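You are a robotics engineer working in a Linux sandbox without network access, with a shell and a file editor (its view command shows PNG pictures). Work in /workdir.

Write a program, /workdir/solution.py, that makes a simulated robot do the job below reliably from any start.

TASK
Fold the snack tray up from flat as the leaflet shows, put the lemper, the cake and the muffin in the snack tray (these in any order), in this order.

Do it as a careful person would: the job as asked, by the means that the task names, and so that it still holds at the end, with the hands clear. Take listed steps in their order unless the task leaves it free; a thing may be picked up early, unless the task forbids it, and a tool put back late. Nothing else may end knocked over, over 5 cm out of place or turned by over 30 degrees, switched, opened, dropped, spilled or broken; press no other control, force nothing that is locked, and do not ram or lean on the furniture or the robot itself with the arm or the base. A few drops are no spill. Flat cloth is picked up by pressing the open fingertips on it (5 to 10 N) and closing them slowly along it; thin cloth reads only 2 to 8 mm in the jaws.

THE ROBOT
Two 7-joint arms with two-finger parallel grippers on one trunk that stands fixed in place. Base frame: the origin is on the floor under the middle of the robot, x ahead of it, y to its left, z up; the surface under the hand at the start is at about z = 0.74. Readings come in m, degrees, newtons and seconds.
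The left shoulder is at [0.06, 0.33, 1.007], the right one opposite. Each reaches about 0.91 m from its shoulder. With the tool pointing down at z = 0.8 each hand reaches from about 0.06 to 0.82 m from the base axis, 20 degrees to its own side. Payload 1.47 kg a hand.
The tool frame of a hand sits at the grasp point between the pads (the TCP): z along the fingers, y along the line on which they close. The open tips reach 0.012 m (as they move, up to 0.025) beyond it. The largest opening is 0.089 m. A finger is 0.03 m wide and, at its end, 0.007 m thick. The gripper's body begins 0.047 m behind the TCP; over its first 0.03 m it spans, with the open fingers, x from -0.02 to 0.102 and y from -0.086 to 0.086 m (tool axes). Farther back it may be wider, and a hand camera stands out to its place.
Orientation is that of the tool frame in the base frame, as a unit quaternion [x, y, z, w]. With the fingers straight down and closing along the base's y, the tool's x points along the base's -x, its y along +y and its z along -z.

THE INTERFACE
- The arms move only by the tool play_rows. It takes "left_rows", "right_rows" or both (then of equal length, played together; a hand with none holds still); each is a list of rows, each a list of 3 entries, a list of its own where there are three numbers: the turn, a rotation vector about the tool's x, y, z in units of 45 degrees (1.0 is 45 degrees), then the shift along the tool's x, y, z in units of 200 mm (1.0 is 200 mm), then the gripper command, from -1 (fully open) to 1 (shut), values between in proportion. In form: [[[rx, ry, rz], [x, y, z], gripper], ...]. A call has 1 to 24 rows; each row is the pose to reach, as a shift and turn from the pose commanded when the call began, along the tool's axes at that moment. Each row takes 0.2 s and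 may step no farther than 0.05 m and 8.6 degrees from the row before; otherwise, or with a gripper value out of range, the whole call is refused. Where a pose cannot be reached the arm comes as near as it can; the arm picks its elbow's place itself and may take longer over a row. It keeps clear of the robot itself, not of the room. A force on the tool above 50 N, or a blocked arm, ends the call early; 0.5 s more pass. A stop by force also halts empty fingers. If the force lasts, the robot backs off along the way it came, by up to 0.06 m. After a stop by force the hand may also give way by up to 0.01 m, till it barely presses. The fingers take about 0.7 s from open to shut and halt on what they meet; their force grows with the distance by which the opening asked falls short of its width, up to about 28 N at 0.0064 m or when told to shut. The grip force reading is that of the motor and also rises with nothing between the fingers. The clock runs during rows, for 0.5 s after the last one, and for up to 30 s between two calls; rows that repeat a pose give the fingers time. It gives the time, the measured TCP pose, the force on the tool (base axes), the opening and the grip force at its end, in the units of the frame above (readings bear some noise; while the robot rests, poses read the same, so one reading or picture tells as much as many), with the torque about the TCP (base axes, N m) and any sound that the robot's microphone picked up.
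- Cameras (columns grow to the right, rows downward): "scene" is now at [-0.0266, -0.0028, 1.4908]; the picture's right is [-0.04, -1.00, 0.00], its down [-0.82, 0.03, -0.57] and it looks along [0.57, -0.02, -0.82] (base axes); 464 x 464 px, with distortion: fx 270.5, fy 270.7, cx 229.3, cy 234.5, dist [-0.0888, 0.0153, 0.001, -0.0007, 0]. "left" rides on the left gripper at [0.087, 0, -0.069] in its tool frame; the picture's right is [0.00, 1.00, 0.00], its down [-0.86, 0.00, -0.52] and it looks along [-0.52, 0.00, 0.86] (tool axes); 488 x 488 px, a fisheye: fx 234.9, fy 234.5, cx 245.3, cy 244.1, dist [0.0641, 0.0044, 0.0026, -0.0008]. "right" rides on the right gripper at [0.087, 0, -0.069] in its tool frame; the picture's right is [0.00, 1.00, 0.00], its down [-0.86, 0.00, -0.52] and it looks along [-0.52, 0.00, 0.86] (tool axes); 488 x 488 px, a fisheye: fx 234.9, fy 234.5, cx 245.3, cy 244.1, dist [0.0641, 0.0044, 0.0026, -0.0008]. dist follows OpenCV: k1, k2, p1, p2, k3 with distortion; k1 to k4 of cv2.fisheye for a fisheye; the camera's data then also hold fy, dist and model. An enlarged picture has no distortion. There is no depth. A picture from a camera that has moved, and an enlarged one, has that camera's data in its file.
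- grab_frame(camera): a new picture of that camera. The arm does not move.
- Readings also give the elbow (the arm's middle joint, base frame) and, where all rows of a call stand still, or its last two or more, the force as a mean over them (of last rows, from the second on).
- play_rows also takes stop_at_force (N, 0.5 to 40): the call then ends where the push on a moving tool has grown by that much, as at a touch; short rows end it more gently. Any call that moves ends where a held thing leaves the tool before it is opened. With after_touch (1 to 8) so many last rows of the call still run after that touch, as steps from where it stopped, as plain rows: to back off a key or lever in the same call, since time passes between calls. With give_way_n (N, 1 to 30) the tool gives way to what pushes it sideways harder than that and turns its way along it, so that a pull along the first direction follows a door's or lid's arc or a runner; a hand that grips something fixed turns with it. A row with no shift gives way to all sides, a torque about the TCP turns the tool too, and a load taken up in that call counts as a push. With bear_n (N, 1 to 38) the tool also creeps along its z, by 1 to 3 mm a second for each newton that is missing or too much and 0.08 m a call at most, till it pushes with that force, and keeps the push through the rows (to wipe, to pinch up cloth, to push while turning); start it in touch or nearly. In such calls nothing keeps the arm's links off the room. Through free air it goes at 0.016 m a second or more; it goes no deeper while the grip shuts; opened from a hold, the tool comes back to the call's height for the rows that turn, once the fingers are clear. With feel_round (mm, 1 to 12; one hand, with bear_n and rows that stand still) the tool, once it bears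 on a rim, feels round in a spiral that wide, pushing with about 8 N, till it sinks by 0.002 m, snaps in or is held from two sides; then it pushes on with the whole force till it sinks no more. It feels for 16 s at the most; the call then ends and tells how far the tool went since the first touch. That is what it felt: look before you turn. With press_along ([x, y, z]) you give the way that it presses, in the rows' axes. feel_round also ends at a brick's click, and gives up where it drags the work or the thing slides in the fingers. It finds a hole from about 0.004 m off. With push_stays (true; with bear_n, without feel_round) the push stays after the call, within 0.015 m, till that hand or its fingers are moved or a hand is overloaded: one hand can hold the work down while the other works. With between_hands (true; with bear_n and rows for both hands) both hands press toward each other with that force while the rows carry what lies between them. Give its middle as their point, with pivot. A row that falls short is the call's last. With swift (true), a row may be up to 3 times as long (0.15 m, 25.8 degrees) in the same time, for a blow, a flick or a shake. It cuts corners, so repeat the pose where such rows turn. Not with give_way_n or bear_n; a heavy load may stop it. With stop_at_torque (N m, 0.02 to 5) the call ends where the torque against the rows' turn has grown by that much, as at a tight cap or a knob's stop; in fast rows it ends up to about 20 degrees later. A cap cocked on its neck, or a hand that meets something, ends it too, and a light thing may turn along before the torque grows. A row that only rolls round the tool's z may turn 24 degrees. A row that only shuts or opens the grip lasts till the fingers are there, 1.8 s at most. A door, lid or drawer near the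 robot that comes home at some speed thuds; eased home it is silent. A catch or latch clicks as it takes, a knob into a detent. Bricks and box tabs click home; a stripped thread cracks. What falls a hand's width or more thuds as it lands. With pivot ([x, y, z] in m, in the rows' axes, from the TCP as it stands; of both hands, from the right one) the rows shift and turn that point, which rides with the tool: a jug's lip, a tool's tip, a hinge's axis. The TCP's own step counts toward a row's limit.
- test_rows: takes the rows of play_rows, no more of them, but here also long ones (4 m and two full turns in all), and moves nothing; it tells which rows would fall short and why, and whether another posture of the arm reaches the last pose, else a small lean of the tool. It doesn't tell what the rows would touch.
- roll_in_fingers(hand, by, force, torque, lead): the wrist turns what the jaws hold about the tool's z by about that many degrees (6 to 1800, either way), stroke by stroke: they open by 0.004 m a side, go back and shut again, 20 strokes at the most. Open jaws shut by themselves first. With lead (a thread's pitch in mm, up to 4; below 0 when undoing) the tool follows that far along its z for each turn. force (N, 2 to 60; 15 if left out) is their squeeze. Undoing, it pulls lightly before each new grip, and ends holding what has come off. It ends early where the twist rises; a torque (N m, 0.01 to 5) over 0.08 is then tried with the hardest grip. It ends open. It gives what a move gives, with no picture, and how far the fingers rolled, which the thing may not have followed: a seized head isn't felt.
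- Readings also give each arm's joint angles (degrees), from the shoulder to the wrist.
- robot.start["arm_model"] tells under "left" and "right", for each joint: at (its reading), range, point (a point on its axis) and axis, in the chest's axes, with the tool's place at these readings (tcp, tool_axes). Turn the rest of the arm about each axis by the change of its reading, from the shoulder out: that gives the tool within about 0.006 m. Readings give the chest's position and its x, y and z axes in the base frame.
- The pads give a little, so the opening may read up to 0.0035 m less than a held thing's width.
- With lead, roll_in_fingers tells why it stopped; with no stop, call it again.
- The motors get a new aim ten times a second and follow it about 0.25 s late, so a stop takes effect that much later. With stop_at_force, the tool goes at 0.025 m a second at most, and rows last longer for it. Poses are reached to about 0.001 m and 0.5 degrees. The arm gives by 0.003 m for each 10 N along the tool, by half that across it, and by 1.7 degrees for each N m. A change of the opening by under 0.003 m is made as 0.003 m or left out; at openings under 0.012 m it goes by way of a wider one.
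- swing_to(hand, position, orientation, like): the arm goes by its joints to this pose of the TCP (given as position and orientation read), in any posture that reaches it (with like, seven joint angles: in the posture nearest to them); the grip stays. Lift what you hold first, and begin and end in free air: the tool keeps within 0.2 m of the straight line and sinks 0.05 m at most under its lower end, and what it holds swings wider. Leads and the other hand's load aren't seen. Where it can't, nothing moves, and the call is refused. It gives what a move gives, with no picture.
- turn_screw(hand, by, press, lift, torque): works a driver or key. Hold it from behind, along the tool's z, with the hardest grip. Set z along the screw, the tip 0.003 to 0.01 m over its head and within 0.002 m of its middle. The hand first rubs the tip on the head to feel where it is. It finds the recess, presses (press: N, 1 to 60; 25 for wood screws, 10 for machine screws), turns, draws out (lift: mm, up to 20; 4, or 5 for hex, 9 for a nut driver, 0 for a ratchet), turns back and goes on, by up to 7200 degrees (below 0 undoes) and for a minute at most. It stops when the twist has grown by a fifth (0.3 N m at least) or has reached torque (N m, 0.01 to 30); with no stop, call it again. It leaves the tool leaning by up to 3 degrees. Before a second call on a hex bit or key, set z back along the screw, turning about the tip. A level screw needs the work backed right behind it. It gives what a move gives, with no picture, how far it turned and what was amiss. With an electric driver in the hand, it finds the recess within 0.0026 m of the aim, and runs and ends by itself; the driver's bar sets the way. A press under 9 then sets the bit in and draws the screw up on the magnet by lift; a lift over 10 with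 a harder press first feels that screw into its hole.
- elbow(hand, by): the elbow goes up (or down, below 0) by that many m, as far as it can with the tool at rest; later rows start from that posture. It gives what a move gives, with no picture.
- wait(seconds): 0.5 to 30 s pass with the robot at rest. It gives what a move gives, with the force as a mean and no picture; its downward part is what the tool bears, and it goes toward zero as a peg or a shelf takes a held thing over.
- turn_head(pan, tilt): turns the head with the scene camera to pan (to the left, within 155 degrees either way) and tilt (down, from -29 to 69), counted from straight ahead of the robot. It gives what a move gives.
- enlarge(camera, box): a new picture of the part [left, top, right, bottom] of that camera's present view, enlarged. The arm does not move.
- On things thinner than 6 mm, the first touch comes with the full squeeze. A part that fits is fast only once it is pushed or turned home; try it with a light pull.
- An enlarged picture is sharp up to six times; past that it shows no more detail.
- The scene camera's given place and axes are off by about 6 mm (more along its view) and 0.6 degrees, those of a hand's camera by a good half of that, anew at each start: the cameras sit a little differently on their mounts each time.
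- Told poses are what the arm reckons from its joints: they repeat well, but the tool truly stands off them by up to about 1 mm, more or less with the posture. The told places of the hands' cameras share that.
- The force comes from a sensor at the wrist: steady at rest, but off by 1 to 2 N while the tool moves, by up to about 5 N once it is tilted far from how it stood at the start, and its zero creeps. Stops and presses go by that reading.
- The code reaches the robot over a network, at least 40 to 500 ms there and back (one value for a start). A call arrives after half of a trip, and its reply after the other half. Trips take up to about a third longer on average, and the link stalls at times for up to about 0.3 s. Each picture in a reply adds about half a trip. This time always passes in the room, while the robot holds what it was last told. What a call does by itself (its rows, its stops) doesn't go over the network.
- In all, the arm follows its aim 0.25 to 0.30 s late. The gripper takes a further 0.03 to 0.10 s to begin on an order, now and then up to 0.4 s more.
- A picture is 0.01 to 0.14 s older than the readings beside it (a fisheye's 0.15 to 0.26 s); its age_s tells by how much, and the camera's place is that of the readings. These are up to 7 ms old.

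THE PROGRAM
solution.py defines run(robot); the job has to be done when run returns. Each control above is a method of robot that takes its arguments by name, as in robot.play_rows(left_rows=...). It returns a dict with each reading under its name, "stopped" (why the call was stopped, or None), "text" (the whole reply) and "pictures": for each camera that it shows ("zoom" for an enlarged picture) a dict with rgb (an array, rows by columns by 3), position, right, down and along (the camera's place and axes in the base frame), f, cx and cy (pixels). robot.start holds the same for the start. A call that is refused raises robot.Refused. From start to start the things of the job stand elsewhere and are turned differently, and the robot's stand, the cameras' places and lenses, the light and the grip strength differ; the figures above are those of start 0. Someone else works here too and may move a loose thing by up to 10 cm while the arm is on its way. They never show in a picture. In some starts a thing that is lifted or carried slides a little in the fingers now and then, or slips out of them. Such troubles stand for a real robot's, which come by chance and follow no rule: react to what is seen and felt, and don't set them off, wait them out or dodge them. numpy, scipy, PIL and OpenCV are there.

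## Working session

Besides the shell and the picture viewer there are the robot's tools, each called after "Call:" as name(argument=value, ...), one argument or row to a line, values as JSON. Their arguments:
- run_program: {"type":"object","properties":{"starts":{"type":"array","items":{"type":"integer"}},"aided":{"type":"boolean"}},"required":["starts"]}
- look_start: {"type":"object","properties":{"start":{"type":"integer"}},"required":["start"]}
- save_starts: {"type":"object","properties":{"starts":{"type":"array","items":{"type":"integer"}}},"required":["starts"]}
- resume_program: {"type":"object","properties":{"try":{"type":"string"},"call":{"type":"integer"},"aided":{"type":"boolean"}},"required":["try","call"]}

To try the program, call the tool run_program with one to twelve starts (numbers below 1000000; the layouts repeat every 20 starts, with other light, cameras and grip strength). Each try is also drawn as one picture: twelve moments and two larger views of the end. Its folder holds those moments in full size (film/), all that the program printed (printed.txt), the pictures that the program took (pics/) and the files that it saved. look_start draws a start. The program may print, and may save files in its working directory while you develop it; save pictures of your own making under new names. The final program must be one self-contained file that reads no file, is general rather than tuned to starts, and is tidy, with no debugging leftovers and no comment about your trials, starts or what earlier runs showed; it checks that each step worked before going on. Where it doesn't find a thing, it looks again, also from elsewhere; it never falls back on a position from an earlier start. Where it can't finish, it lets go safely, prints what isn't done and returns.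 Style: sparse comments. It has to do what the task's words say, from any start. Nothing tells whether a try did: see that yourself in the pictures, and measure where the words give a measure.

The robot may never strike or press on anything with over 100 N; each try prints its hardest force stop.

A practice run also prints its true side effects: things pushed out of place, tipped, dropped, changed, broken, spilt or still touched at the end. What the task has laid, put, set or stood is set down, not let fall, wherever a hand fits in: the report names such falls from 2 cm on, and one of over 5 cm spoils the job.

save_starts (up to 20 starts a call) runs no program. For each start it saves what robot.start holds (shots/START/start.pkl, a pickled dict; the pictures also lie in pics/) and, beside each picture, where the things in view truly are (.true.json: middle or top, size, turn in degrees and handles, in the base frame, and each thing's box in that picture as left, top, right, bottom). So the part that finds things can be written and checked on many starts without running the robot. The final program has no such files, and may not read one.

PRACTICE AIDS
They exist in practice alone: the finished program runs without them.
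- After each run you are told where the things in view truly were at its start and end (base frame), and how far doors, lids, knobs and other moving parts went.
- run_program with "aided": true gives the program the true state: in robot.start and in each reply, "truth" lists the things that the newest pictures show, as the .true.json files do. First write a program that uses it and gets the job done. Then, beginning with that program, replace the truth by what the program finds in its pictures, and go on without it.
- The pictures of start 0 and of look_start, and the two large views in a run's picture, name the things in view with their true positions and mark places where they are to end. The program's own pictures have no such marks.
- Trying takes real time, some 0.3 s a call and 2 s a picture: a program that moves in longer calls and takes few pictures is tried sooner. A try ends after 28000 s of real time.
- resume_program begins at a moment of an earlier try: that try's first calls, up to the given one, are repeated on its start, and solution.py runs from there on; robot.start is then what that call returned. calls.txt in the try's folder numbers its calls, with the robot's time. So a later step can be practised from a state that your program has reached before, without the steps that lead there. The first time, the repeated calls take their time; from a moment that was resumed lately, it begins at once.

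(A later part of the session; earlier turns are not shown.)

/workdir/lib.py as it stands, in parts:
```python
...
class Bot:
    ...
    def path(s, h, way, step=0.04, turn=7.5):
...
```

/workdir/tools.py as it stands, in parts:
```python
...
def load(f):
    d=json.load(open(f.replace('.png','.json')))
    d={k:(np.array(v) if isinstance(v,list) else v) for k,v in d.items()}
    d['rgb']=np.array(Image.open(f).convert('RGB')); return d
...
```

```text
truly, at the start (base frame, m): snack tray middle [0.372, 0.129, 0.741], turned -141.0 degrees; lemper middle [0.348, -0.107, 0.766], turned -53.0 degrees; snack tray inside top [0.374, 0.126, 0.743], turned -141.0 degrees; cake middle [0.397, -0.167, 0.765], turned -138.0 degrees; muffin middle [0.446, -0.227, 0.767], turned -141.0 degrees; snack tray left back ear middle [0.514, 0.144, 0.741], turned to 0.0 degrees (shut 90.0, open 0.0); snack tray left outer wall middle [0.466, 0.207, 0.741], turned to 0.0 degrees (shut 90.0, open 0.0); snack tray back wall middle [0.423, 0.067, 0.741], turned to -0.0 degrees (shut 90.0, open 0.0); snack tray left wall top middle [0.487, 0.224, 0.741], turned to -0.0 degrees (shut 90.0, open 0.0); snack tray left inner wall middle [0.508, 0.241, 0.741], turned to -0.0 degrees (shut 90.0, open 0.0); snack tray left front ear middle [0.413, 0.266, 0.741], turned to -0.0 degrees (shut 90.0, open 0.0); snack tray front wall middle [0.32, 0.191, 0.741], turned to -0.0 degrees (shut 90.0, open 0.0); snack tray right back ear middle [0.33, -0.008, 0.741], turned to -0.0 degrees (shut 90.0, open 0.0); snack tray right outer wall middle [0.277, 0.051, 0.741], turned to 0.0 degrees (shut 90.0, open 0.0); cake board middle [0.397, -0.167, 0.744], turned -141.0 degrees; snack tray right wall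 top middle [0.256, 0.034, 0.741], turned to -0.0 degrees (shut 90.0, open 0.0)
truly, at the end (base frame, m): snack tray middle [0.428, 0.179, 0.741], turned -83.0 degrees; lemper middle [0.422, 0.224, 0.76], turned 7.0 degrees; snack tray inside top [0.432, 0.179, 0.743], turned -83.0 degrees; cake middle [0.43, 0.163, 0.759], turned 7.0 degrees; muffin middle [0.436, 0.121, 0.761], turned -103.0 degrees; cake board middle [0.397, -0.167, 0.744], turned -141.0 degrees; snack tray left wall top middle [0.416, 0.273, 0.79], turned to 85.9 degrees (shut 90.0, open 0.0); snack tray right wall top middle [0.44, 0.084, 0.79], turned to 85.2 degrees (shut 90.0, open 0.0); snack tray left outer wall middle [0.415, 0.276, 0.766], turned to 89.4 degrees (shut 90.0, open 0.0); snack tray right front ear middle [0.408, 0.08, 0.764], turned to 89.5 degrees (shut 90.0, open 0.0); snack tray left inner wall middle [0.416, 0.269, 0.766], turned to 93.3 degrees (shut 90.0, open 0.0); snack tray right outer wall middle [0.44, 0.081, 0.766], turned to 89.4 degrees (shut 90.0, open 0.0); snack tray right inner wall middle [0.44, 0.088, 0.767], turned to 93.9 degrees (shut 90.0, open 0.0); snack tray front wall middle [0.372, 0.171, 0.766], turned to 89.4 degrees (shut 90.0, open 0.0); snack tray back wall middle [0.484, 0.186, 0.766], turned to 89.4 degrees (shut 90.0, open 0.0); tray leaflet middle [0.695, 0.339, 0.873], turned -85.0 degrees
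truly, parts that move: snack tray left back ear turns from 90 (shut) to 0 (open) degrees: 0 at the start, -78.9 to 157.4 on the way, 89.5 at the end; snack tray left outer wall turns from 90 (shut) to 0 (open) degrees: 0 at the start, 0 to 90.5 on the way, 89.4 at the end; snack tray back wall turns from 90 (shut) to 0 (open) degrees: -0 at the start, -0 to 161.1 on the way, 89.4 at the end; snack tray left wall top turns from 90 (shut) to 0 (open) degrees: -0 at the start, -0 to 98.9 on the way, 85.9 at the end; snack tray left inner wall turns from 90 (shut) to 0 (open) degrees: -0 at the start, -0 to 101.7 on the way, 93.3 at the end; snack tray left front ear turns from 90 (shut) to 0 (open) degrees: -0 at the start, -78.9 to 157.4 on the way, 89.5 at the end; snack tray front wall turns from 90 (shut) to 0 (open) degrees: -0 at the start, -0 to 161.5 on the way, 89.4 at the end; snack tray right back ear turns from 90 (shut) to 0 (open) degrees: -0 at the start, -78.9 to 155.8 on the way, 89.5 at the end
The tray is folded and the snacks are in it.

start 53: the program ran to its end; ended at 672 s after 363 calls; force stops 0; side effects: none; picture: runs/068_start53/film.png
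truly, at the start (base frame, m): snack tray middle [0.474, 0.124, 0.741], turned -105.0 degrees; lemper middle [0.638, -0.244, 0.766], turned 146.0 degrees; snack tray inside top [0.478, 0.123, 0.743], turned -105.0 degrees; cake middle [0.572, -0.202, 0.765], turned 61.0 degrees; muffin middle [0.507, -0.161, 0.767], turned 58.0 degrees; snack tray front wall middle [0.396, 0.145, 0.741], turned to -0.0 degrees (shut 90.0, open 0.0); snack tray left front ear middle [0.428, 0.26, 0.741], turned to -0.0 degrees (shut 90.0, open 0.0); snack tray left outer wall middle [0.505, 0.243, 0.741], turned to 0.0 degrees (shut 90.0, open 0.0); snack tray left wall top middle [0.512, 0.269, 0.741], turned to -0.0 degrees (shut 90.0, open 0.0); snack tray back wall middle [0.552, 0.104, 0.741], turned to -0.0 degrees (shut 90.0, open 0.0); snack tray left inner wall middle [0.519, 0.295, 0.741], turned to -0.0 degrees (shut 90.0, open 0.0); snack tray left back ear middle [0.581, 0.22, 0.741], turned to 0.0 degrees (shut 90.0, open 0.0); snack tray right front ear middle [0.367, 0.029, 0.741], turned to 0.0 degrees (shut 90.0, open 0.0); snack tray right outer wall middle [0.443, 0.006, 0.741], turned to 0.0 degrees (shut 90.0, open 0.0); snack tray right wall top middle [0.436, -0.021, 0.741], turned to -0.0 degrees (shut 90.0, open 0.0); snack tray right back ear middle [0.521, -0.011, 0.741], turned to -0.0 degrees (shut 90.0, open 0.0)
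truly, at the end (base frame, m): snack tray middle [0.452, 0.162, 0.741], turned -85.0 degrees; lemper middle [0.45, 0.206, 0.76], turned -175.0 degrees; snack tray inside top [0.456, 0.162, 0.743], turned -85.0 degrees; cake middle [0.451, 0.152, 0.759], turned 5.0 degrees; muffin middle [0.459, 0.11, 0.761], turned 94.0 degrees; snack tray left wall top middle [0.444, 0.257, 0.79], turned to 84.7 degrees (shut 90.0, open 0.0); snack tray right wall top middle [0.46, 0.067, 0.79], turned to 82.6 degrees (shut 90.0, open 0.0); snack tray left outer wall middle [0.443, 0.26, 0.766], turned to 89.4 degrees (shut 90.0, open 0.0); snack tray left inner wall middle [0.444, 0.253, 0.767], turned to 94.4 degrees (shut 90.0, open 0.0); snack tray right outer wall middle [0.46, 0.064, 0.766], turned to 89.4 degrees (shut 90.0, open 0.0); snack tray right inner wall middle [0.46, 0.071, 0.767], turned to 96.5 degrees (shut 90.0, open 0.0); snack tray right back ear middle [0.492, 0.07, 0.765], turned to 89.5 degrees (shut 90.0, open 0.0); cake board middle [0.572, -0.202, 0.744], turned 58.0 degrees; snack tray front wall middle [0.395, 0.157, 0.766], turned to 89.4 degrees (shut 90.0, open 0.0); snack tray back wall middle [0.508, 0.167, 0.766], turned to 89.4 degrees (shut 90.0, open 0.0); tray leaflet middle [0.745, 0.269, 0.873], turned -76.0 degrees
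truly, parts that move: snack tray front wall turns from 90 (shut) to 0 (open) degrees: -0 at the start, -0 to 161.5 on the way, 89.4 at the end; snack tray left front ear turns from 90 (shut) to 0 (open) degrees: -0 at the start, -78.9 to 157.3 on the way, 89.5 at the end; snack tray left outer wall turns from 90 (shut) to 0 (open) degrees: 0 at the start, 0 to 90.5 on the way, 89.4 at the end; snack tray left wall top turns from 90 (shut) to 0 (open) degrees: -0 at the start, -0 to 99.3 on the way, 84.7 at the end; snack tray back wall turns from 90 (shut) to 0 (open) degrees: -0 at the start, -0 to 161.1 on the way, 89.4 at the end; snack tray left inner wall turns from 90 (shut) to 0 (open) degrees: -0 at the start, -0 to 101.9 on the way, 94.4 at the end; snack tray left back ear turns from 90 (shut) to 0 (open) degrees: 0 at the start, -78.9 to 156 on the way, 89.5 at the end; snack tray right front ear turns from 90 (shut) to 0 (open) degrees: 0 at the start, -78.9 to 156.4 on the way, 89.5 at the end
The tray is folded and the snacks are in it.
```

```bash
cd /workdir && ls runs/068_start44/film | tail -4; fs=""; for s in 44 45 46 47 48 49 50 51 52 53; do f=$(ls runs/068_start$s/pics/*_right.png | sort -V | tail -2 | head -1); fs="$fs $f"; done; python3 - <<'E'
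import glob,os,json
import numpy as np
from PIL import Image, ImageDraw
W=Image.new('RGB',(5*330,2*330))
for k,s in enumerate(range(44,54)):
    fs=sorted(glob.glob(f'/workdir/runs/068_start{s}/pics/*_right.png'),key=lambda f:int(os.path.basename(f).split('_')[0]))
    f=[f for f in fs if json.load(open(f[:-3]+'json'))['position'][1]>0.0][-1]
    im=Image.open(f).convert('RGB').crop((74,20,414,360)).resize((330,330),Image.LANCZOS); ImageDraw.Draw(im).text((4,4),str(s),fill=(255,0,0))
    W.paste(im,(k%5*330,k//5*330))
W.save('/workdir/v/ends068.png')
E
md5sum solution.py runs/068_start53/solution.py; cat runs/068_*/printed.txt | sort | uniq -c
```

```text
08_429s.png
09_572s.png
10_638s.png
11_728s.png
3f611370b5f1196aee0a215763063792  solution.py
3f611370b5f1196aee0a215763063792  runs/068_start53/solution.py
     10 The tray is folded and the snacks are in it.
```

View /workdir/v/ends068.png

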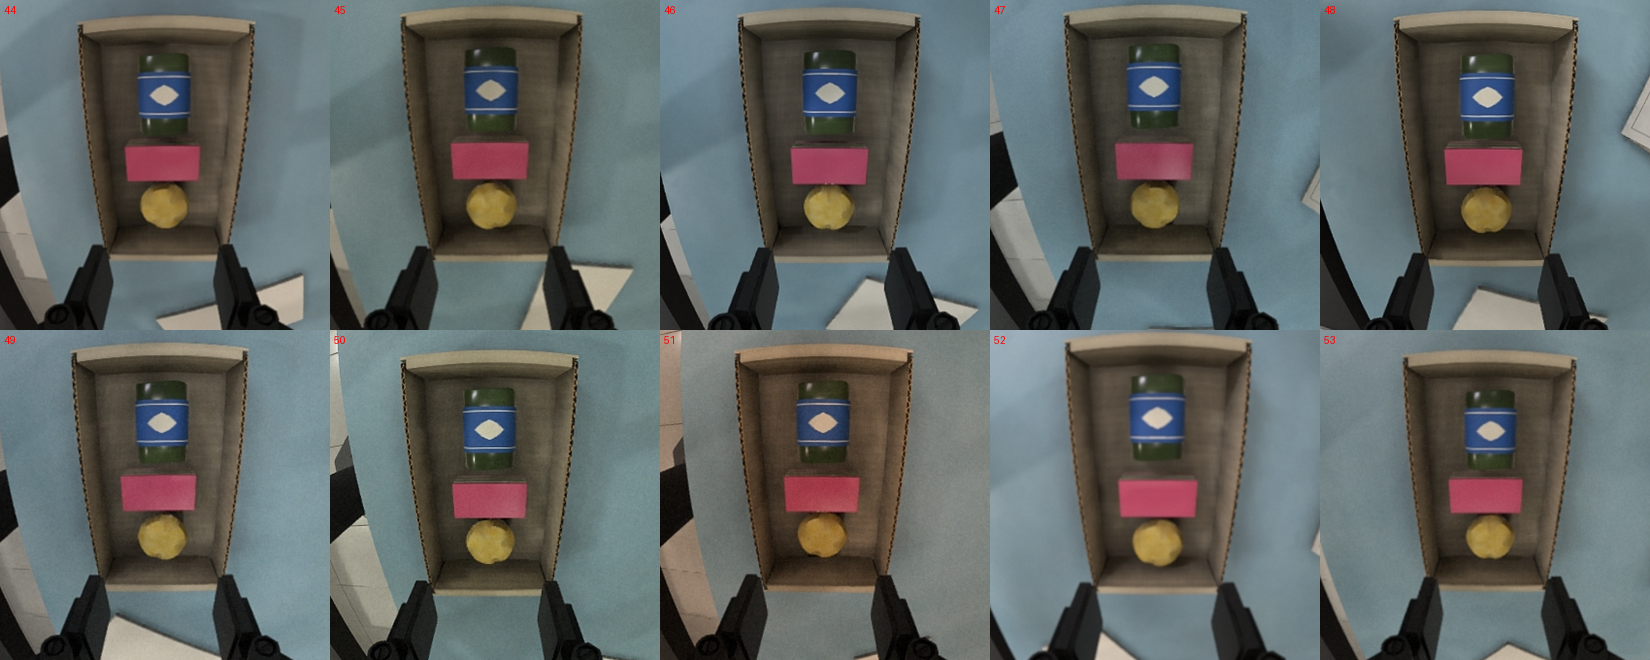

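View /workdir/runs/068_start44/film.png

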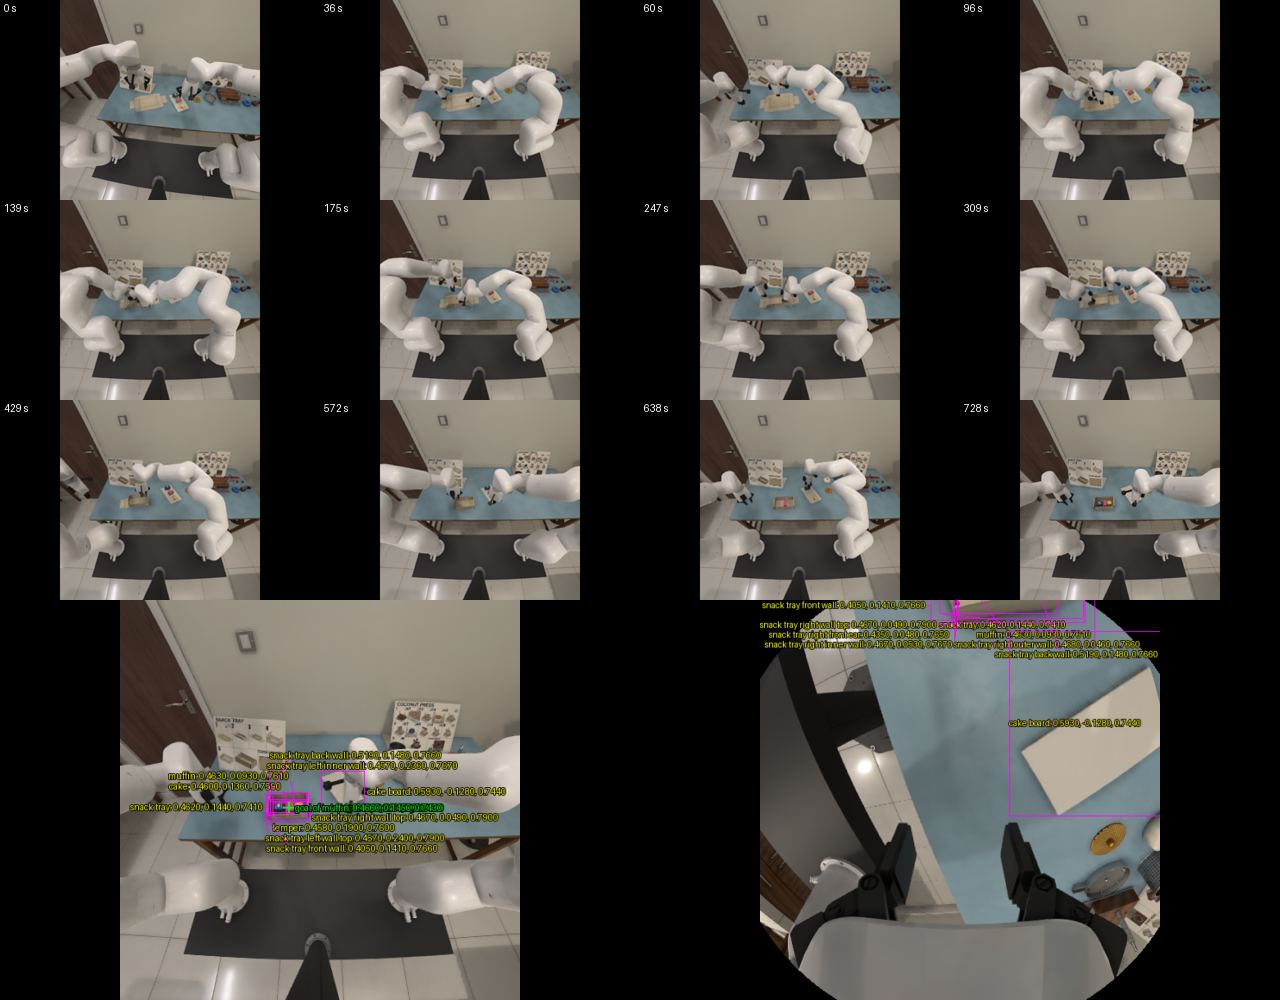

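Call:
run_program(
  starts=[54,55,56,57,58,59,60,61,62,63],
)

```text
start 54: the program ran to its end; ended at 756 s after 390 calls; force stops 0; side effects: none; picture: runs/069_start54/film.png
truly, at the start (base frame, m): snack tray middle [0.454, 0.299, 0.741], turned -89.0 degrees; lemper middle [0.469, -0.061, 0.766], turned -36.0 degrees; snack tray inside top [0.458, 0.299, 0.743], turned -89.0 degrees; cake middle [0.534, -0.104, 0.765], turned -121.0 degrees; muffin middle [0.598, -0.147, 0.767], turned -124.0 degrees; cake board middle [0.534, -0.104, 0.744], turned -124.0 degrees; snack tray right front ear middle [0.377, 0.179, 0.741], turned to 0.0 degrees (shut 90.0, open 0.0); snack tray front wall middle [0.374, 0.298, 0.741], turned to -0.0 degrees (shut 90.0, open 0.0); snack tray right outer wall middle [0.456, 0.176, 0.741], turned to 0.0 degrees (shut 90.0, open 0.0); snack tray right wall top middle [0.456, 0.149, 0.741], turned to -0.0 degrees (shut 90.0, open 0.0); snack tray right inner wall middle [0.456, 0.122, 0.741], turned to -0.0 degrees (shut 90.0, open 0.0); snack tray right back ear middle [0.535, 0.18, 0.741], turned to -0.0 degrees (shut 90.0, open 0.0); snack tray back wall middle [0.535, 0.3, 0.741], turned to -0.0 degrees (shut 90.0, open 0.0); snack tray left front ear middle [0.374, 0.417, 0.741], turned to -0.0 degrees (shut 90.0, open 0.0); sieve disc middle [0.595, -0.335, 0.75], turned -90.0 degrees; snack tray left outer wall middle [0.453, 0.421, 0.741], turned to 0.0 degrees (shut 90.0, open 0.0)
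truly, at the end (base frame, m): snack tray middle [0.428, 0.169, 0.741], turned -84.0 degrees; lemper middle [0.423, 0.215, 0.76], turned 5.0 degrees; snack tray inside top [0.432, 0.169, 0.743], turned -84.0 degrees; cake middle [0.427, 0.159, 0.759], turned -174.0 degrees; muffin middle [0.433, 0.118, 0.761], turned -88.0 degrees; snack tray left wall top middle [0.419, 0.264, 0.79], turned to 80.8 degrees (shut 90.0, open 0.0); snack tray right wall top middle [0.437, 0.074, 0.79], turned to 81.9 degrees (shut 90.0, open 0.0); cake board middle [0.534, -0.104, 0.744], turned -124.0 degrees; snack tray left outer wall middle [0.418, 0.267, 0.766], turned to 89.5 degrees (shut 90.0, open 0.0); snack tray left inner wall middle [0.419, 0.26, 0.767], turned to 98.3 degrees (shut 90.0, open 0.0); snack tray right outer wall middle [0.438, 0.071, 0.766], turned to 89.4 degrees (shut 90.0, open 0.0); snack tray right inner wall middle [0.437, 0.078, 0.767], turned to 97.2 degrees (shut 90.0, open 0.0); snack tray front wall middle [0.372, 0.163, 0.766], turned to 89.4 degrees (shut 90.0, open 0.0); snack tray back wall middle [0.485, 0.174, 0.766], turned to 89.4 degrees (shut 90.0, open 0.0); sieve disc middle [0.595, -0.335, 0.75], turned -90.0 degrees; tray leaflet middle [0.784, 0.312, 0.873], turned -76.0 degrees
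truly, parts that move: snack tray right front ear turns from 90 (shut) to 0 (open) degrees: 0 at the start, -78.9 to 155.6 on the way, 89.5 at the end; snack tray front wall turns from 90 (shut) to 0 (open) degrees: -0 at the start, -0 to 161.4 on the way, 89.4 at the end; snack tray right outer wall turns from 90 (shut) to 0 (open) degrees: 0 at the start, 0 to 90.5 on the way, 89.4 at the end; snack tray right wall top turns from 90 (shut) to 0 (open) degrees: -0 at the start, -0 to 90.1 on the way, 81.9 at the end; snack tray right inner wall turns from 90 (shut) to 0 (open) degrees: -0 at the start, -0 to 110.1 on the way, 97.2 at the end; snack tray right back ear turns from 90 (shut) to 0 (open) degrees: -0 at the start, -78.9 to 156.8 on the way, 89.5 at the end; snack tray back wall turns from 90 (shut) to 0 (open) degrees: -0 at the start, -0 to 161.1 on the way, 89.4 at the end; snack tray left front ear turns from 90 (shut) to 0 (open) degrees: -0 at the start, -78.9 to 158.6 on the way, 89.5 at the end
The tray is folded and the snacks are in it.

start 55: the program ran to its end; ended at 745 s after 392 calls; force stops 0; side effects: none; picture: runs/069_start55/film.png
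truly, at the start (base frame, m): snack tray middle [0.466, 0.274, 0.741], turned -85.0 degrees; lemper middle [0.485, -0.25, 0.766], turned 87.0 degrees; snack tray inside top [0.47, 0.274, 0.743], turned -85.0 degrees; cake middle [0.487, -0.172, 0.765], turned 2.0 degrees; muffin middle [0.489, -0.095, 0.767], turned -1.0 degrees; snack tray right front ear middle [0.397, 0.148, 0.741], turned to 0.0 degrees (shut 90.0, open 0.0); snack tray right outer wall middle [0.477, 0.151, 0.741], turned to 0.0 degrees (shut 90.0, open 0.0); snack tray front wall middle [0.386, 0.267, 0.741], turned to -0.0 degrees (shut 90.0, open 0.0); snack tray right wall top middle [0.479, 0.124, 0.741], turned to -0.0 degrees (shut 90.0, open 0.0); snack tray right inner wall middle [0.481, 0.097, 0.741], turned to -0.0 degrees (shut 90.0, open 0.0); snack tray right back ear middle [0.555, 0.161, 0.741], turned to -0.0 degrees (shut 90.0, open 0.0); snack tray back wall middle [0.547, 0.28, 0.741], turned to -0.0 degrees (shut 90.0, open 0.0); cake board middle [0.487, -0.172, 0.744], turned -1.0 degrees; snack tray left front ear middle [0.377, 0.386, 0.741], turned to -0.0 degrees (shut 90.0, open 0.0); snack tray left outer wall middle [0.456, 0.396, 0.741], turned to 0.0 degrees (shut 90.0, open 0.0); snack tray left wall top middle [0.454, 0.423, 0.741], turned to -0.0 degrees (shut 90.0, open 0.0)
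truly, at the end (base frame, m): snack tray middle [0.438, 0.168, 0.741], turned -84.0 degrees; lemper middle [0.433, 0.21, 0.76], turned -174.0 degrees; snack tray inside top [0.442, 0.169, 0.743], turned -84.0 degrees; cake middle [0.437, 0.157, 0.759], turned 6.0 degrees; muffin middle [0.443, 0.116, 0.761], turned 19.0 degrees; cake board middle [0.487, -0.172, 0.744], turned -1.0 degrees; snack tray left wall top middle [0.428, 0.263, 0.79], turned to 88.3 degrees (shut 90.0, open 0.0); snack tray right wall top middle [0.447, 0.073, 0.79], turned to 80.0 degrees (shut 90.0, open 0.0); snack tray left outer wall middle [0.428, 0.266, 0.766], turned to 89.4 degrees (shut 90.0, open 0.0); snack tray right front ear middle [0.415, 0.07, 0.765], turned to 89.5 degrees (shut 90.0, open 0.0); snack tray left inner wall middle [0.429, 0.259, 0.766], turned to 90.8 degrees (shut 90.0, open 0.0); snack tray right outer wall middle [0.447, 0.07, 0.766], turned to 89.5 degrees (shut 90.0, open 0.0); snack tray right inner wall middle [0.447, 0.077, 0.767], turned to 99.0 degrees (shut 90.0, open 0.0); snack tray front wall middle [0.381, 0.163, 0.766], turned to 89.4 degrees (shut 90.0, open 0.0); snack tray back wall middle [0.494, 0.174, 0.766], turned to 89.4 degrees (shut 90.0, open 0.0); sieve disc middle [0.545, -0.385, 0.75], turned -90.0 degrees
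truly, parts that move: snack tray right front ear turns from 90 (shut) to 0 (open) degrees: 0 at the start, -78.9 to 155.9 on the way, 89.5 at the end; snack tray right outer wall turns from 90 (shut) to 0 (open) degrees: 0 at the start, 0 to 90 on the way, 89.5 at the end; snack tray front wall turns from 90 (shut) to 0 (open) degrees: -0 at the start, -0 to 161.5 on the way, 89.4 at the end; snack tray right wall top turns from 90 (shut) to 0 (open) degrees: -0 at the start, -0 to 81.7 on the way, 80 at the end; snack tray right inner wall turns from 90 (shut) to 0 (open) degrees: -0 at the start, -0 to 110.5 on the way, 99 at the end; snack tray right back ear turns from 90 (shut) to 0 (open) degrees: -0 at the start, -78.9 to 155.6 on the way, 89.5 at the end; snack tray back wall turns from 90 (shut) to 0 (open) degrees: -0 at the start, -0 to 161.1 on the way, 89.4 at the end; snack tray left front ear turns from 90 (shut) to 0 (open) degrees: -0 at the start, -78.9 to 157.3 on the way, 89.5 at the end
The tray is folded and the snacks are in it.

start 56: the program ran to its end; ended at 765 s after 391 calls; force stops 0; side effects: none; picture: runs/069_start56/film.png
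truly, at the start (base frame, m): snack tray middle [0.464, 0.262, 0.741], turned 85.0 degrees; lemper middle [0.616, -0.05, 0.766], turned -142.0 degrees; snack tray inside top [0.46, 0.262, 0.743], turned 85.0 degrees; cake middle [0.556, -0.1, 0.765], turned 133.0 degrees; muffin middle [0.497, -0.15, 0.767], turned 130.0 degrees; snack tray back wall middle [0.384, 0.269, 0.741], turned to -0.0 degrees (shut 90.0, open 0.0); snack tray front wall middle [0.544, 0.254, 0.741], turned to -0.0 degrees (shut 90.0, open 0.0); snack tray right outer wall middle [0.475, 0.384, 0.741], turned to 0.0 degrees (shut 90.0, open 0.0); snack tray right back ear middle [0.396, 0.388, 0.741], turned to -0.0 degrees (shut 90.0, open 0.0); snack tray right wall top middle [0.478, 0.411, 0.741], turned to -0.0 degrees (shut 90.0, open 0.0); snack tray right front ear middle [0.554, 0.373, 0.741], turned to 0.0 degrees (shut 90.0, open 0.0); snack tray left outer wall middle [0.453, 0.14, 0.741], turned to 0.0 degrees (shut 90.0, open 0.0); snack tray left back ear middle [0.374, 0.15, 0.741], turned to 0.0 degrees (shut 90.0, open 0.0); snack tray right inner wall middle [0.48, 0.438, 0.741], turned to -0.0 degrees (shut 90.0, open 0.0); cake board middle [0.556, -0.1, 0.744], turned 130.0 degrees; snack tray left front ear middle [0.532, 0.136, 0.741], turned to -0.0 degrees (shut 90.0, open 0.0)
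truly, at the end (base frame, m): snack tray middle [0.43, 0.166, 0.741], turned 95.0 degrees; lemper middle [0.426, 0.208, 0.76], turned 6.0 degrees; snack tray inside top [0.426, 0.165, 0.743], turned 95.0 degrees; cake middle [0.427, 0.156, 0.759], turned -174.0 degrees; muffin middle [0.435, 0.114, 0.761], turned 165.0 degrees; snack tray right wall top middle [0.421, 0.261, 0.79], turned to 86.6 degrees (shut 90.0, open 0.0); snack tray left wall top middle [0.439, 0.071, 0.79], turned to 83.5 degrees (shut 90.0, open 0.0); snack tray right outer wall middle [0.421, 0.264, 0.766], turned to 89.4 degrees (shut 90.0, open 0.0); snack tray left back ear middle [0.407, 0.068, 0.764], turned to 89.5 degrees (shut 90.0, open 0.0); snack tray right inner wall middle [0.421, 0.257, 0.766], turned to 92.5 degrees (shut 90.0, open 0.0); snack tray left outer wall middle [0.44, 0.068, 0.766], turned to 89.4 degrees (shut 90.0, open 0.0); snack tray left inner wall middle [0.439, 0.075, 0.767], turned to 95.6 degrees (shut 90.0, open 0.0); cake board middle [0.556, -0.1, 0.744], turned 130.0 degrees; snack tray left front ear middle [0.471, 0.074, 0.764], turned to 89.5 degrees (shut 90.0, open 0.0); snack tray back wall middle [0.374, 0.16, 0.766], turned to 89.4 degrees (shut 90.0, open 0.0); snack tray front wall middle [0.487, 0.171, 0.766], turned to 89.4 degrees (shut 90.0, open 0.0)
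truly, parts that move: snack tray back wall turns from 90 (shut) to 0 (open) degrees: -0 at the start, -0 to 161.5 on the way, 89.4 at the end; snack tray front wall turns from 90 (shut) to 0 (open) degrees: -0 at the start, -0 to 161.1 on the way, 89.4 at the end; snack tray right outer wall turns from 90 (shut) to 0 (open) degrees: 0 at the start, 0 to 90.4 on the way, 89.4 at the end; snack tray right back ear turns from 90 (shut) to 0 (open) degrees: -0 at the start, -78.9 to 155.7 on the way, 89.5 at the end; snack tray right wall top turns from 90 (shut) to 0 (open) degrees: -0 at the start, -0 to 99.5 on the way, 86.6 at the end; snack tray right front ear turns from 90 (shut) to 0 (open) degrees: 0 at the start, -78.9 to 158.5 on the way, 89.5 at the end; snack tray left outer wall turns from 90 (shut) to 0 (open) degrees: 0 at the start, 0 to 90.1 on the way, 89.4 at the end; snack tray left back ear turns from 90 (shut) to 0 (open) degrees: 0 at the start, -78.9 to 157.4 on the way, 89.5 at the end
The tray is folded and the snacks are in it.

start 57: the program ran to its end; ended at 706 s after 365 calls; force stops 0; side effects: none; picture: runs/069_start57/film.png
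truly, at the start (base frame, m): snack tray middle [0.389, 0.193, 0.741], turned 106.0 degrees; lemper middle [0.484, -0.169, 0.766], turned -119.0 degrees; snack tray inside top [0.385, 0.192, 0.743], turned 106.0 degrees; cake middle [0.448, -0.238, 0.765], turned 156.0 degrees; muffin middle [0.413, -0.306, 0.767], turned 153.0 degrees; snack tray left outer wall middle [0.424, 0.076, 0.741], turned to 0.0 degrees (shut 90.0, open 0.0); snack tray left front ear middle [0.499, 0.101, 0.741], turned to -0.0 degrees (shut 90.0, open 0.0); snack tray front wall middle [0.467, 0.216, 0.741], turned to -0.0 degrees (shut 90.0, open 0.0); snack tray left wall top middle [0.431, 0.05, 0.741], turned to -0.0 degrees (shut 90.0, open 0.0); cake board middle [0.448, -0.238, 0.744], turned 153.0 degrees; snack tray left inner wall middle [0.439, 0.024, 0.741], turned to -0.0 degrees (shut 90.0, open 0.0); snack tray left back ear middle [0.347, 0.057, 0.741], turned to 0.0 degrees (shut 90.0, open 0.0); snack tray back wall middle [0.312, 0.171, 0.741], turned to -0.0 degrees (shut 90.0, open 0.0); snack tray right front ear middle [0.432, 0.33, 0.741], turned to 0.0 degrees (shut 90.0, open 0.0); snack tray right outer wall middle [0.355, 0.311, 0.741], turned to 0.0 degrees (shut 90.0, open 0.0); snack tray right back ear middle [0.28, 0.286, 0.741], turned to -0.0 degrees (shut 90.0, open 0.0)
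truly, at the end (base frame, m): snack tray middle [0.429, 0.171, 0.741], turned 94.0 degrees; lemper middle [0.426, 0.213, 0.76], turned 4.0 degrees; snack tray inside top [0.425, 0.171, 0.743], turned 94.0 degrees; cake middle [0.428, 0.161, 0.759], turned -176.0 degrees; muffin middle [0.432, 0.117, 0.761], turned -159.0 degrees; snack tray right wall top middle [0.422, 0.266, 0.79], turned to 89.0 degrees (shut 90.0, open 0.0); snack tray left wall top middle [0.436, 0.076, 0.79], turned to 86.4 degrees (shut 90.0, open 0.0); cake board middle [0.448, -0.238, 0.744], turned 153.0 degrees; snack tray right outer wall middle [0.422, 0.27, 0.766], turned to 89.4 degrees (shut 90.0, open 0.0); snack tray right inner wall middle [0.422, 0.262, 0.766], turned to 90.1 degrees (shut 90.0, open 0.0); snack tray left outer wall middle [0.436, 0.073, 0.766], turned to 89.4 degrees (shut 90.0, open 0.0); snack tray left inner wall middle [0.435, 0.08, 0.766], turned to 92.7 degrees (shut 90.0, open 0.0); snack tray back wall middle [0.372, 0.167, 0.766], turned to 89.4 degrees (shut 90.0, open 0.0); snack tray front wall middle [0.485, 0.175, 0.766], turned to 89.4 degrees (shut 90.0, open 0.0); tray leaflet middle [0.714, 0.234, 0.873], turned -96.0 degrees; sieve disc middle [0.545, -0.435, 0.75], turned -90.0 degrees
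truly, parts that move: snack tray left outer wall turns from 90 (shut) to 0 (open) degrees: 0 at the start, 0 to 89.7 on the way, 89.4 at the end; snack tray left front ear turns from 90 (shut) to 0 (open) degrees: -0 at the start, -78.9 to 155.4 on the way, 89.5 at the end; snack tray front wall turns from 90 (shut) to 0 (open) degrees: -0 at the start, -0 to 161.1 on the way, 89.4 at the end; snack tray left wall top turns from 90 (shut) to 0 (open) degrees: -0 at the start, -0 to 96.5 on the way, 86.4 at the end; snack tray left inner wall turns from 90 (shut) to 0 (open) degrees: -0 at the start, -0 to 102.9 on the way, 92.7 at the end; snack tray left back ear turns from 90 (shut) to 0 (open) degrees: 0 at the start, -78.9 to 156.9 on the way, 89.5 at the end; snack tray back wall turns from 90 (shut) to 0 (open) degrees: -0 at the start, -0 to 161.5 on the way, 89.4 at the end; snack tray right front ear turns from 90 (shut) to 0 (open) degrees: 0 at the start, -78.9 to 157.2 on the way, 89.5 at the end
The tray is folded and the snacks are in it.

start 58: the program ran to its end; ended at 681 s after 362 calls; force stops 0; side effects: none; picture: runs/069_start58/film.png
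truly, at the start (base frame, m): snack tray middle [0.427, 0.116, 0.741], turned 94.0 degrees; lemper middle [0.517, -0.145, 0.766], turned -60.0 degrees; snack tray inside top [0.423, 0.115, 0.743], turned 94.0 degrees; cake middle [0.558, -0.211, 0.765], turned -145.0 degrees; muffin middle [0.599, -0.276, 0.767], turned -148.0 degrees; cake board middle [0.558, -0.211, 0.744], turned -148.0 degrees; snack tray left inner wall middle [0.439, -0.061, 0.741], turned to -0.0 degrees (shut 90.0, open 0.0); snack tray left wall top middle [0.438, -0.034, 0.741], turned to -0.0 degrees (shut 90.0, open 0.0); snack tray front wall middle [0.507, 0.121, 0.741], turned to -0.0 degrees (shut 90.0, open 0.0); snack tray left outer wall middle [0.436, -0.007, 0.741], turned to 0.0 degrees (shut 90.0, open 0.0); snack tray right outer wall middle [0.418, 0.238, 0.741], turned to 0.0 degrees (shut 90.0, open 0.0); snack tray back wall middle [0.347, 0.11, 0.741], turned to -0.0 degrees (shut 90.0, open 0.0); snack tray left back ear middle [0.356, -0.009, 0.741], turned to 0.0 degrees (shut 90.0, open 0.0); snack tray right front ear middle [0.498, 0.24, 0.741], turned to 0.0 degrees (shut 90.0, open 0.0); snack tray right wall top middle [0.416, 0.265, 0.741], turned to -0.0 degrees (shut 90.0, open 0.0); snack tray right back ear middle [0.339, 0.229, 0.741], turned to -0.0 degrees (shut 90.0, open 0.0)
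truly, at the end (base frame, m): snack tray middle [0.425, 0.135, 0.741], turned 92.0 degrees; lemper middle [0.422, 0.18, 0.76], turned 2.0 degrees; snack tray inside top [0.421, 0.135, 0.743], turned 92.0 degrees; cake middle [0.422, 0.126, 0.759], turned -178.0 degrees; muffin middle [0.426, 0.084, 0.761], turned -101.0 degrees; snack tray right wall top middle [0.421, 0.231, 0.79], turned to 86.9 degrees (shut 90.0, open 0.0); snack tray left wall top middle [0.429, 0.04, 0.79], turned to 83.5 degrees (shut 90.0, open 0.0); snack tray right outer wall middle [0.421, 0.234, 0.766], turned to 89.4 degrees (shut 90.0, open 0.0); snack tray left outer wall middle [0.429, 0.037, 0.766], turned to 89.4 degrees (shut 90.0, open 0.0); snack tray right inner wall middle [0.421, 0.227, 0.766], turned to 92.2 degrees (shut 90.0, open 0.0); snack tray left inner wall middle [0.429, 0.044, 0.767], turned to 95.6 degrees (shut 90.0, open 0.0); cake board middle [0.558, -0.211, 0.744], turned -148.0 degrees; snack tray back wall middle [0.368, 0.133, 0.766], turned to 89.4 degrees (shut 90.0, open 0.0); snack tray front wall middle [0.481, 0.138, 0.766], turned to 89.4 degrees (shut 90.0, open 0.0); tray leaflet middle [0.723, 0.221, 0.873], turned -103.0 degrees; sieve disc middle [0.595, -0.435, 0.75], turned -90.0 degrees
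truly, parts that move: snack tray left inner wall turns from 90 (shut) to 0 (open) degrees: -0 at the start, -0 to 104.5 on the way, 95.6 at the end; snack tray left wall top turns from 90 (shut) to 0 (open) degrees: -0 at the start, -0 to 93.6 on the way, 83.5 at the end; snack tray front wall turns from 90 (shut) to 0 (open) degrees: -0 at the start, -0 to 161.2 on the way, 89.4 at the end; snack tray left outer wall turns from 90 (shut) to 0 (open) degrees: 0 at the start, 0 to 90.5 on the way, 89.4 at the end; snack tray right outer wall turns from 90 (shut) to 0 (open) degrees: 0 at the start, 0 to 90.5 on the way, 89.4 at the end; snack tray back wall turns from 90 (shut) to 0 (open) degrees: -0 at the start, -0 to 161.4 on the way, 89.4 at the end; snack tray left back ear turns from 90 (shut) to 0 (open) degrees: 0 at the start, -78.9 to 158.6 on the way, 89.5 at the end; snack tray right front ear turns from 90 (shut) to 0 (open) degrees: 0 at the start, -78.9 to 155.8 on the way, 89.5 at the end
The tray is folded and the snacks are in it.

start 59: the program ran to its end; ended at 790 s after 434 calls; force stops 0; side effects: none; picture: runs/069_start59/film.png
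truly, at the start (base frame, m): snack tray middle [0.466, 0.257, 0.741], turned -61.0 degrees; lemper middle [0.403, -0.129, 0.766], turned 58.0 degrees; snack tray inside top [0.469, 0.259, 0.743], turned -61.0 degrees; cake middle [0.442, -0.061, 0.765], turned -27.0 degrees; muffin middle [0.48, 0.006, 0.767], turned -30.0 degrees; cake board middle [0.442, -0.061, 0.744], turned -30.0 degrees; snack tray left back ear middle [0.477, 0.4, 0.741], turned to 0.0 degrees (shut 90.0, open 0.0); snack tray left outer wall middle [0.406, 0.364, 0.741], turned to 0.0 degrees (shut 90.0, open 0.0); snack tray back wall middle [0.536, 0.296, 0.741], turned to -0.0 degrees (shut 90.0, open 0.0); snack tray left wall top middle [0.393, 0.388, 0.741], turned to -0.0 degrees (shut 90.0, open 0.0); snack tray left inner wall middle [0.38, 0.412, 0.741], turned to -0.0 degrees (shut 90.0, open 0.0); snack tray left front ear middle [0.339, 0.323, 0.741], turned to -0.0 degrees (shut 90.0, open 0.0); snack tray right front ear middle [0.455, 0.114, 0.741], turned to 0.0 degrees (shut 90.0, open 0.0); snack tray right inner wall middle [0.552, 0.103, 0.741], turned to -0.0 degrees (shut 90.0, open 0.0); snack tray front wall middle [0.395, 0.218, 0.741], turned to -0.0 degrees (shut 90.0, open 0.0); snack tray right wall top middle [0.539, 0.126, 0.741], turned to -0.0 degrees (shut 90.0, open 0.0)
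truly, at the end (base frame, m): snack tray middle [0.397, 0.19, 0.741], turned -78.0 degrees; lemper middle [0.388, 0.232, 0.76], turned -168.0 degrees; snack tray inside top [0.401, 0.191, 0.743], turned -78.0 degrees; cake middle [0.397, 0.181, 0.759], turned 12.0 degrees; muffin middle [0.407, 0.138, 0.761], turned -17.0 degrees; cake board middle [0.442, -0.061, 0.744], turned -30.0 degrees; snack tray right wall top middle [0.417, 0.097, 0.79], turned to 79.0 degrees (shut 90.0, open 0.0); snack tray right outer wall middle [0.417, 0.094, 0.766], turned to 89.5 degrees (shut 90.0, open 0.0); snack tray right inner wall middle [0.416, 0.101, 0.767], turned to 100.0 degrees (shut 90.0, open 0.0); snack tray left wall top middle [0.377, 0.284, 0.79], turned to 88.6 degrees (shut 90.0, open 0.0); snack tray left back ear middle [0.409, 0.29, 0.764], turned to 89.5 degrees (shut 90.0, open 0.0); snack tray left outer wall middle [0.377, 0.287, 0.766], turned to 89.4 degrees (shut 90.0, open 0.0); snack tray left inner wall middle [0.378, 0.28, 0.766], turned to 90.5 degrees (shut 90.0, open 0.0); snack tray left front ear middle [0.346, 0.277, 0.764], turned to 89.5 degrees (shut 90.0, open 0.0); snack tray front wall middle [0.341, 0.179, 0.766], turned to 89.4 degrees (shut 90.0, open 0.0); snack tray back wall middle [0.453, 0.202, 0.766], turned to 89.4 degrees (shut 90.0, open 0.0)
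truly, parts that move: snack tray left back ear turns from 90 (shut) to 0 (open) degrees: 0 at the start, -78.9 to 154.1 on the way, 89.5 at the end; snack tray left outer wall turns from 90 (shut) to 0 (open) degrees: 0 at the start, 0 to 90.5 on the way, 89.4 at the end; snack tray back wall turns from 90 (shut) to 0 (open) degrees: -0 at the start, -0 to 161.2 on the way, 89.4 at the end; snack tray left wall top turns from 90 (shut) to 0 (open) degrees: -0 at the start, -0 to 98.7 on the way, 88.6 at the end; snack tray left inner wall turns from 90 (shut) to 0 (open) degrees: -0 at the start, -0 to 102.3 on the way, 90.5 at the end; snack tray left front ear turns from 90 (shut) to 0 (open) degrees: -0 at the start, -78.9 to 158.6 on the way, 89.5 at the end; snack tray right front ear turns from 90 (shut) to 0 (open) degrees: 0 at the start, -78.9 to 156.6 on the way, 89.5 at the end; snack tray right inner wall turns from 90 (shut) to 0 (open) degrees: -0 at the start, -0 to 109.9 on the way, 100 at the end
The tray is folded and the snacks are in it.

start 60: the program ran to its end; ended at 699 s after 365 calls; force stops 0; side effects: none; picture: runs/069_start60/film.png
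truly, at the start (base frame, m): snack tray middle [0.48, 0.072, 0.741], turned 112.0 degrees; lemper middle [0.573, -0.264, 0.766], turned 174.0 degrees; snack tray inside top [0.477, 0.071, 0.743], turned 112.0 degrees; cake middle [0.495, -0.259, 0.765], turned 89.0 degrees; muffin middle [0.418, -0.253, 0.767], turned 86.0 degrees; snack tray back wall middle [0.406, 0.041, 0.741], turned to -0.0 degrees (shut 90.0, open 0.0); snack tray front wall middle [0.555, 0.103, 0.741], turned to -0.0 degrees (shut 90.0, open 0.0); snack tray right outer wall middle [0.434, 0.186, 0.741], turned to 0.0 degrees (shut 90.0, open 0.0); snack tray right back ear middle [0.361, 0.152, 0.741], turned to -0.0 degrees (shut 90.0, open 0.0); snack tray left outer wall middle [0.527, -0.041, 0.741], turned to 0.0 degrees (shut 90.0, open 0.0); snack tray left back ear middle [0.453, -0.068, 0.741], turned to 0.0 degrees (shut 90.0, open 0.0); snack tray right wall top middle [0.423, 0.211, 0.741], turned to -0.0 degrees (shut 90.0, open 0.0); snack tray right front ear middle [0.508, 0.213, 0.741], turned to 0.0 degrees (shut 90.0, open 0.0); snack tray left wall top middle [0.537, -0.066, 0.741], turned to -0.0 degrees (shut 90.0, open 0.0); snack tray left front ear middle [0.599, -0.008, 0.741], turned to -0.0 degrees (shut 90.0, open 0.0); snack tray right inner wall middle [0.413, 0.236, 0.741], turned to -0.0 degrees (shut 90.0, open 0.0)
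truly, at the end (base frame, m): snack tray middle [0.466, 0.089, 0.741], turned 91.0 degrees; lemper middle [0.464, 0.135, 0.76], turned -179.0 degrees; snack tray inside top [0.462, 0.089, 0.743], turned 91.0 degrees; cake middle [0.463, 0.081, 0.759], turned 1.0 degrees; muffin middle [0.467, 0.037, 0.761], turned 117.0 degrees; cake board middle [0.495, -0.259, 0.744], turned 86.0 degrees; snack tray right wall top middle [0.464, 0.185, 0.79], turned to 89.1 degrees (shut 90.0, open 0.0); snack tray left wall top middle [0.467, -0.006, 0.79], turned to 82.0 degrees (shut 90.0, open 0.0); snack tray left back ear middle [0.435, -0.006, 0.764], turned to 89.5 degrees (shut 90.0, open 0.0); snack tray right outer wall middle [0.464, 0.188, 0.766], turned to 89.4 degrees (shut 90.0, open 0.0); snack tray left outer wall middle [0.467, -0.009, 0.766], turned to 89.4 degrees (shut 90.0, open 0.0); snack tray right inner wall middle [0.464, 0.181, 0.766], turned to 90.0 degrees (shut 90.0, open 0.0); snack tray left inner wall middle [0.467, -0.002, 0.767], turned to 97.1 degrees (shut 90.0, open 0.0); snack tray left front ear middle [0.5, -0.005, 0.764], turned to 89.5 degrees (shut 90.0, open 0.0); snack tray back wall middle [0.409, 0.088, 0.766], turned to 89.4 degrees (shut 90.0, open 0.0); snack tray front wall middle [0.522, 0.09, 0.766], turned to 89.4 degrees (shut 90.0, open 0.0)
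truly, parts that move: snack tray back wall turns from 90 (shut) to 0 (open) degrees: -0 at the start, -0 to 161.5 on the way, 89.4 at the end; snack tray front wall turns from 90 (shut) to 0 (open) degrees: -0 at the start, -0 to 161.1 on the way, 89.4 at the end; snack tray right outer wall turns from 90 (shut) to 0 (open) degrees: 0 at the start, 0 to 90.5 on the way, 89.4 at the end; snack tray right back ear turns from 90 (shut) to 0 (open) degrees: -0 at the start, -78.9 to 158.8 on the way, 89.5 at the end; snack tray left outer wall turns from 90 (shut) to 0 (open) degrees: 0 at the start, 0 to 90.5 on the way, 89.4 at the end; snack tray left back ear turns from 90 (shut) to 0 (open) degrees: 0 at the start, -78.9 to 157.5 on the way, 89.5 at the end; snack tray right wall top turns from 90 (shut) to 0 (open) degrees: -0 at the start, -0 to 99.5 on the way, 89.1 at the end; snack tray right front ear turns from 90 (shut) to 0 (open) degrees: 0 at the start, -78.9 to 158.1 on the way, 89.5 at the end
The tray is folded and the snacks are in it.

start 61: the program ran to its end; ended at 819 s after 424 calls; force stops 0; side effects: none; picture: runs/069_start61/film.png
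truly, at the start (base frame, m): snack tray middle [0.442, 0.268, 0.741], turned -75.0 degrees; lemper middle [0.334, -0.109, 0.766], turned 10.0 degrees; snack tray inside top [0.446, 0.269, 0.743], turned -75.0 degrees; cake middle [0.41, -0.092, 0.765], turned -75.0 degrees; muffin middle [0.485, -0.075, 0.767], turned -78.0 degrees; snack tray left outer wall middle [0.411, 0.386, 0.741], turned to 0.0 degrees (shut 90.0, open 0.0); snack tray left wall top middle [0.404, 0.413, 0.741], turned to -0.0 degrees (shut 90.0, open 0.0); snack tray front wall middle [0.364, 0.247, 0.741], turned to -0.0 degrees (shut 90.0, open 0.0); snack tray back wall middle [0.52, 0.288, 0.741], turned to -0.0 degrees (shut 90.0, open 0.0); snack tray left front ear middle [0.335, 0.363, 0.741], turned to -0.0 degrees (shut 90.0, open 0.0); snack tray left back ear middle [0.488, 0.403, 0.741], turned to 0.0 degrees (shut 90.0, open 0.0); snack tray left inner wall middle [0.397, 0.439, 0.741], turned to -0.0 degrees (shut 90.0, open 0.0); cake board middle [0.41, -0.092, 0.744], turned -78.0 degrees; tray leaflet middle [0.656, 0.427, 0.873], turned -85.0 degrees; snack tray right outer wall middle [0.473, 0.149, 0.741], turned to 0.0 degrees (shut 90.0, open 0.0); snack tray right front ear middle [0.395, 0.132, 0.741], turned to 0.0 degrees (shut 90.0, open 0.0)
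truly, at the end (base frame, m): snack tray middle [0.427, 0.171, 0.741], turned -85.0 degrees; lemper middle [0.424, 0.215, 0.76], turned 5.0 degrees; snack tray inside top [0.431, 0.172, 0.743], turned -85.0 degrees; cake middle [0.428, 0.16, 0.759], turned -175.0 degrees; muffin middle [0.433, 0.116, 0.761], turned -12.0 degrees; cake board middle [0.41, -0.092, 0.744], turned -78.0 degrees; snack tray left wall top middle [0.419, 0.266, 0.79], turned to 85.0 degrees (shut 90.0, open 0.0); snack tray right wall top middle [0.436, 0.076, 0.79], turned to 85.6 degrees (shut 90.0, open 0.0); snack tray left outer wall middle [0.419, 0.27, 0.766], turned to 89.4 degrees (shut 90.0, open 0.0); snack tray right front ear middle [0.403, 0.074, 0.764], turned to 89.5 degrees (shut 90.0, open 0.0); snack tray left inner wall middle [0.42, 0.262, 0.767], turned to 94.1 degrees (shut 90.0, open 0.0); snack tray right outer wall middle [0.436, 0.073, 0.766], turned to 89.4 degrees (shut 90.0, open 0.0); snack tray right inner wall middle [0.435, 0.08, 0.766], turned to 93.6 degrees (shut 90.0, open 0.0); tray leaflet middle [0.656, 0.427, 0.873], turned -85.0 degrees; snack tray front wall middle [0.371, 0.167, 0.766], turned to 89.4 degrees (shut 90.0, open 0.0); snack tray back wall middle [0.484, 0.176, 0.766], turned to 89.4 degrees (shut 90.0, open 0.0)
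truly, parts that move: snack tray left outer wall turns from 90 (shut) to 0 (open) degrees: 0 at the start, 0 to 90.4 on the way, 89.4 at the end; snack tray left wall top turns from 90 (shut) to 0 (open) degrees: -0 at the start, -0 to 98.5 on the way, 85 at the end; snack tray front wall turns from 90 (shut) to 0 (open) degrees: -0 at the start, -0 to 161.5 on the way, 89.4 at the end; snack tray back wall turns from 90 (shut) to 0 (open) degrees: -0 at the start, -0 to 161.1 on the way, 89.4 at the end; snack tray left front ear turns from 90 (shut) to 0 (open) degrees: -0 at the start, -78.9 to 156.5 on the way, 89.5 at the end; snack tray left back ear turns from 90 (shut) to 0 (open) degrees: 0 at the start, -78.9 to 156.3 on the way, 89.5 at the end; snack tray left inner wall turns from 90 (shut) to 0 (open) degrees: -0 at the start, -0 to 109.6 on the way, 94.1 at the end; snack tray right outer wall turns from 90 (shut) to 0 (open) degrees: 0 at the start, 0 to 90.5 on the way, 89.4 at the end
Trying again: the lemper slipped out of the fingers.
The tray is folded and the snacks are in it.

start 62: the program ran to its end; ended at 796 s after 418 calls; force stops 0; side effects: none; picture: runs/069_start62/film.png
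truly, at the start (base frame, m): snack tray middle [0.448, 0.285, 0.741], turned -84.0 degrees; lemper middle [0.508, 0.004, 0.766], turned -138.0 degrees; snack tray inside top [0.452, 0.285, 0.743], turned -84.0 degrees; cake middle [0.452, -0.05, 0.765], turned 137.0 degrees; muffin middle [0.396, -0.103, 0.767], turned 134.0 degrees; cake board middle [0.452, -0.05, 0.744], turned 134.0 degrees; snack tray right inner wall middle [0.466, 0.109, 0.741], turned to -0.0 degrees (shut 90.0, open 0.0); snack tray left back ear middle [0.515, 0.412, 0.741], turned to 0.0 degrees (shut 90.0, open 0.0); snack tray left outer wall middle [0.435, 0.407, 0.741], turned to 0.0 degrees (shut 90.0, open 0.0); snack tray right wall top middle [0.463, 0.136, 0.741], turned to -0.0 degrees (shut 90.0, open 0.0); snack tray left wall top middle [0.433, 0.434, 0.741], turned to -0.0 degrees (shut 90.0, open 0.0); snack tray back wall middle [0.528, 0.293, 0.741], turned to -0.0 degrees (shut 90.0, open 0.0); snack tray left inner wall middle [0.43, 0.461, 0.741], turned to -0.0 degrees (shut 90.0, open 0.0); snack tray right outer wall middle [0.461, 0.163, 0.741], turned to 0.0 degrees (shut 90.0, open 0.0); snack tray right front ear middle [0.381, 0.158, 0.741], turned to 0.0 degrees (shut 90.0, open 0.0); snack tray left front ear middle [0.357, 0.396, 0.741], turned to -0.0 degrees (shut 90.0, open 0.0)
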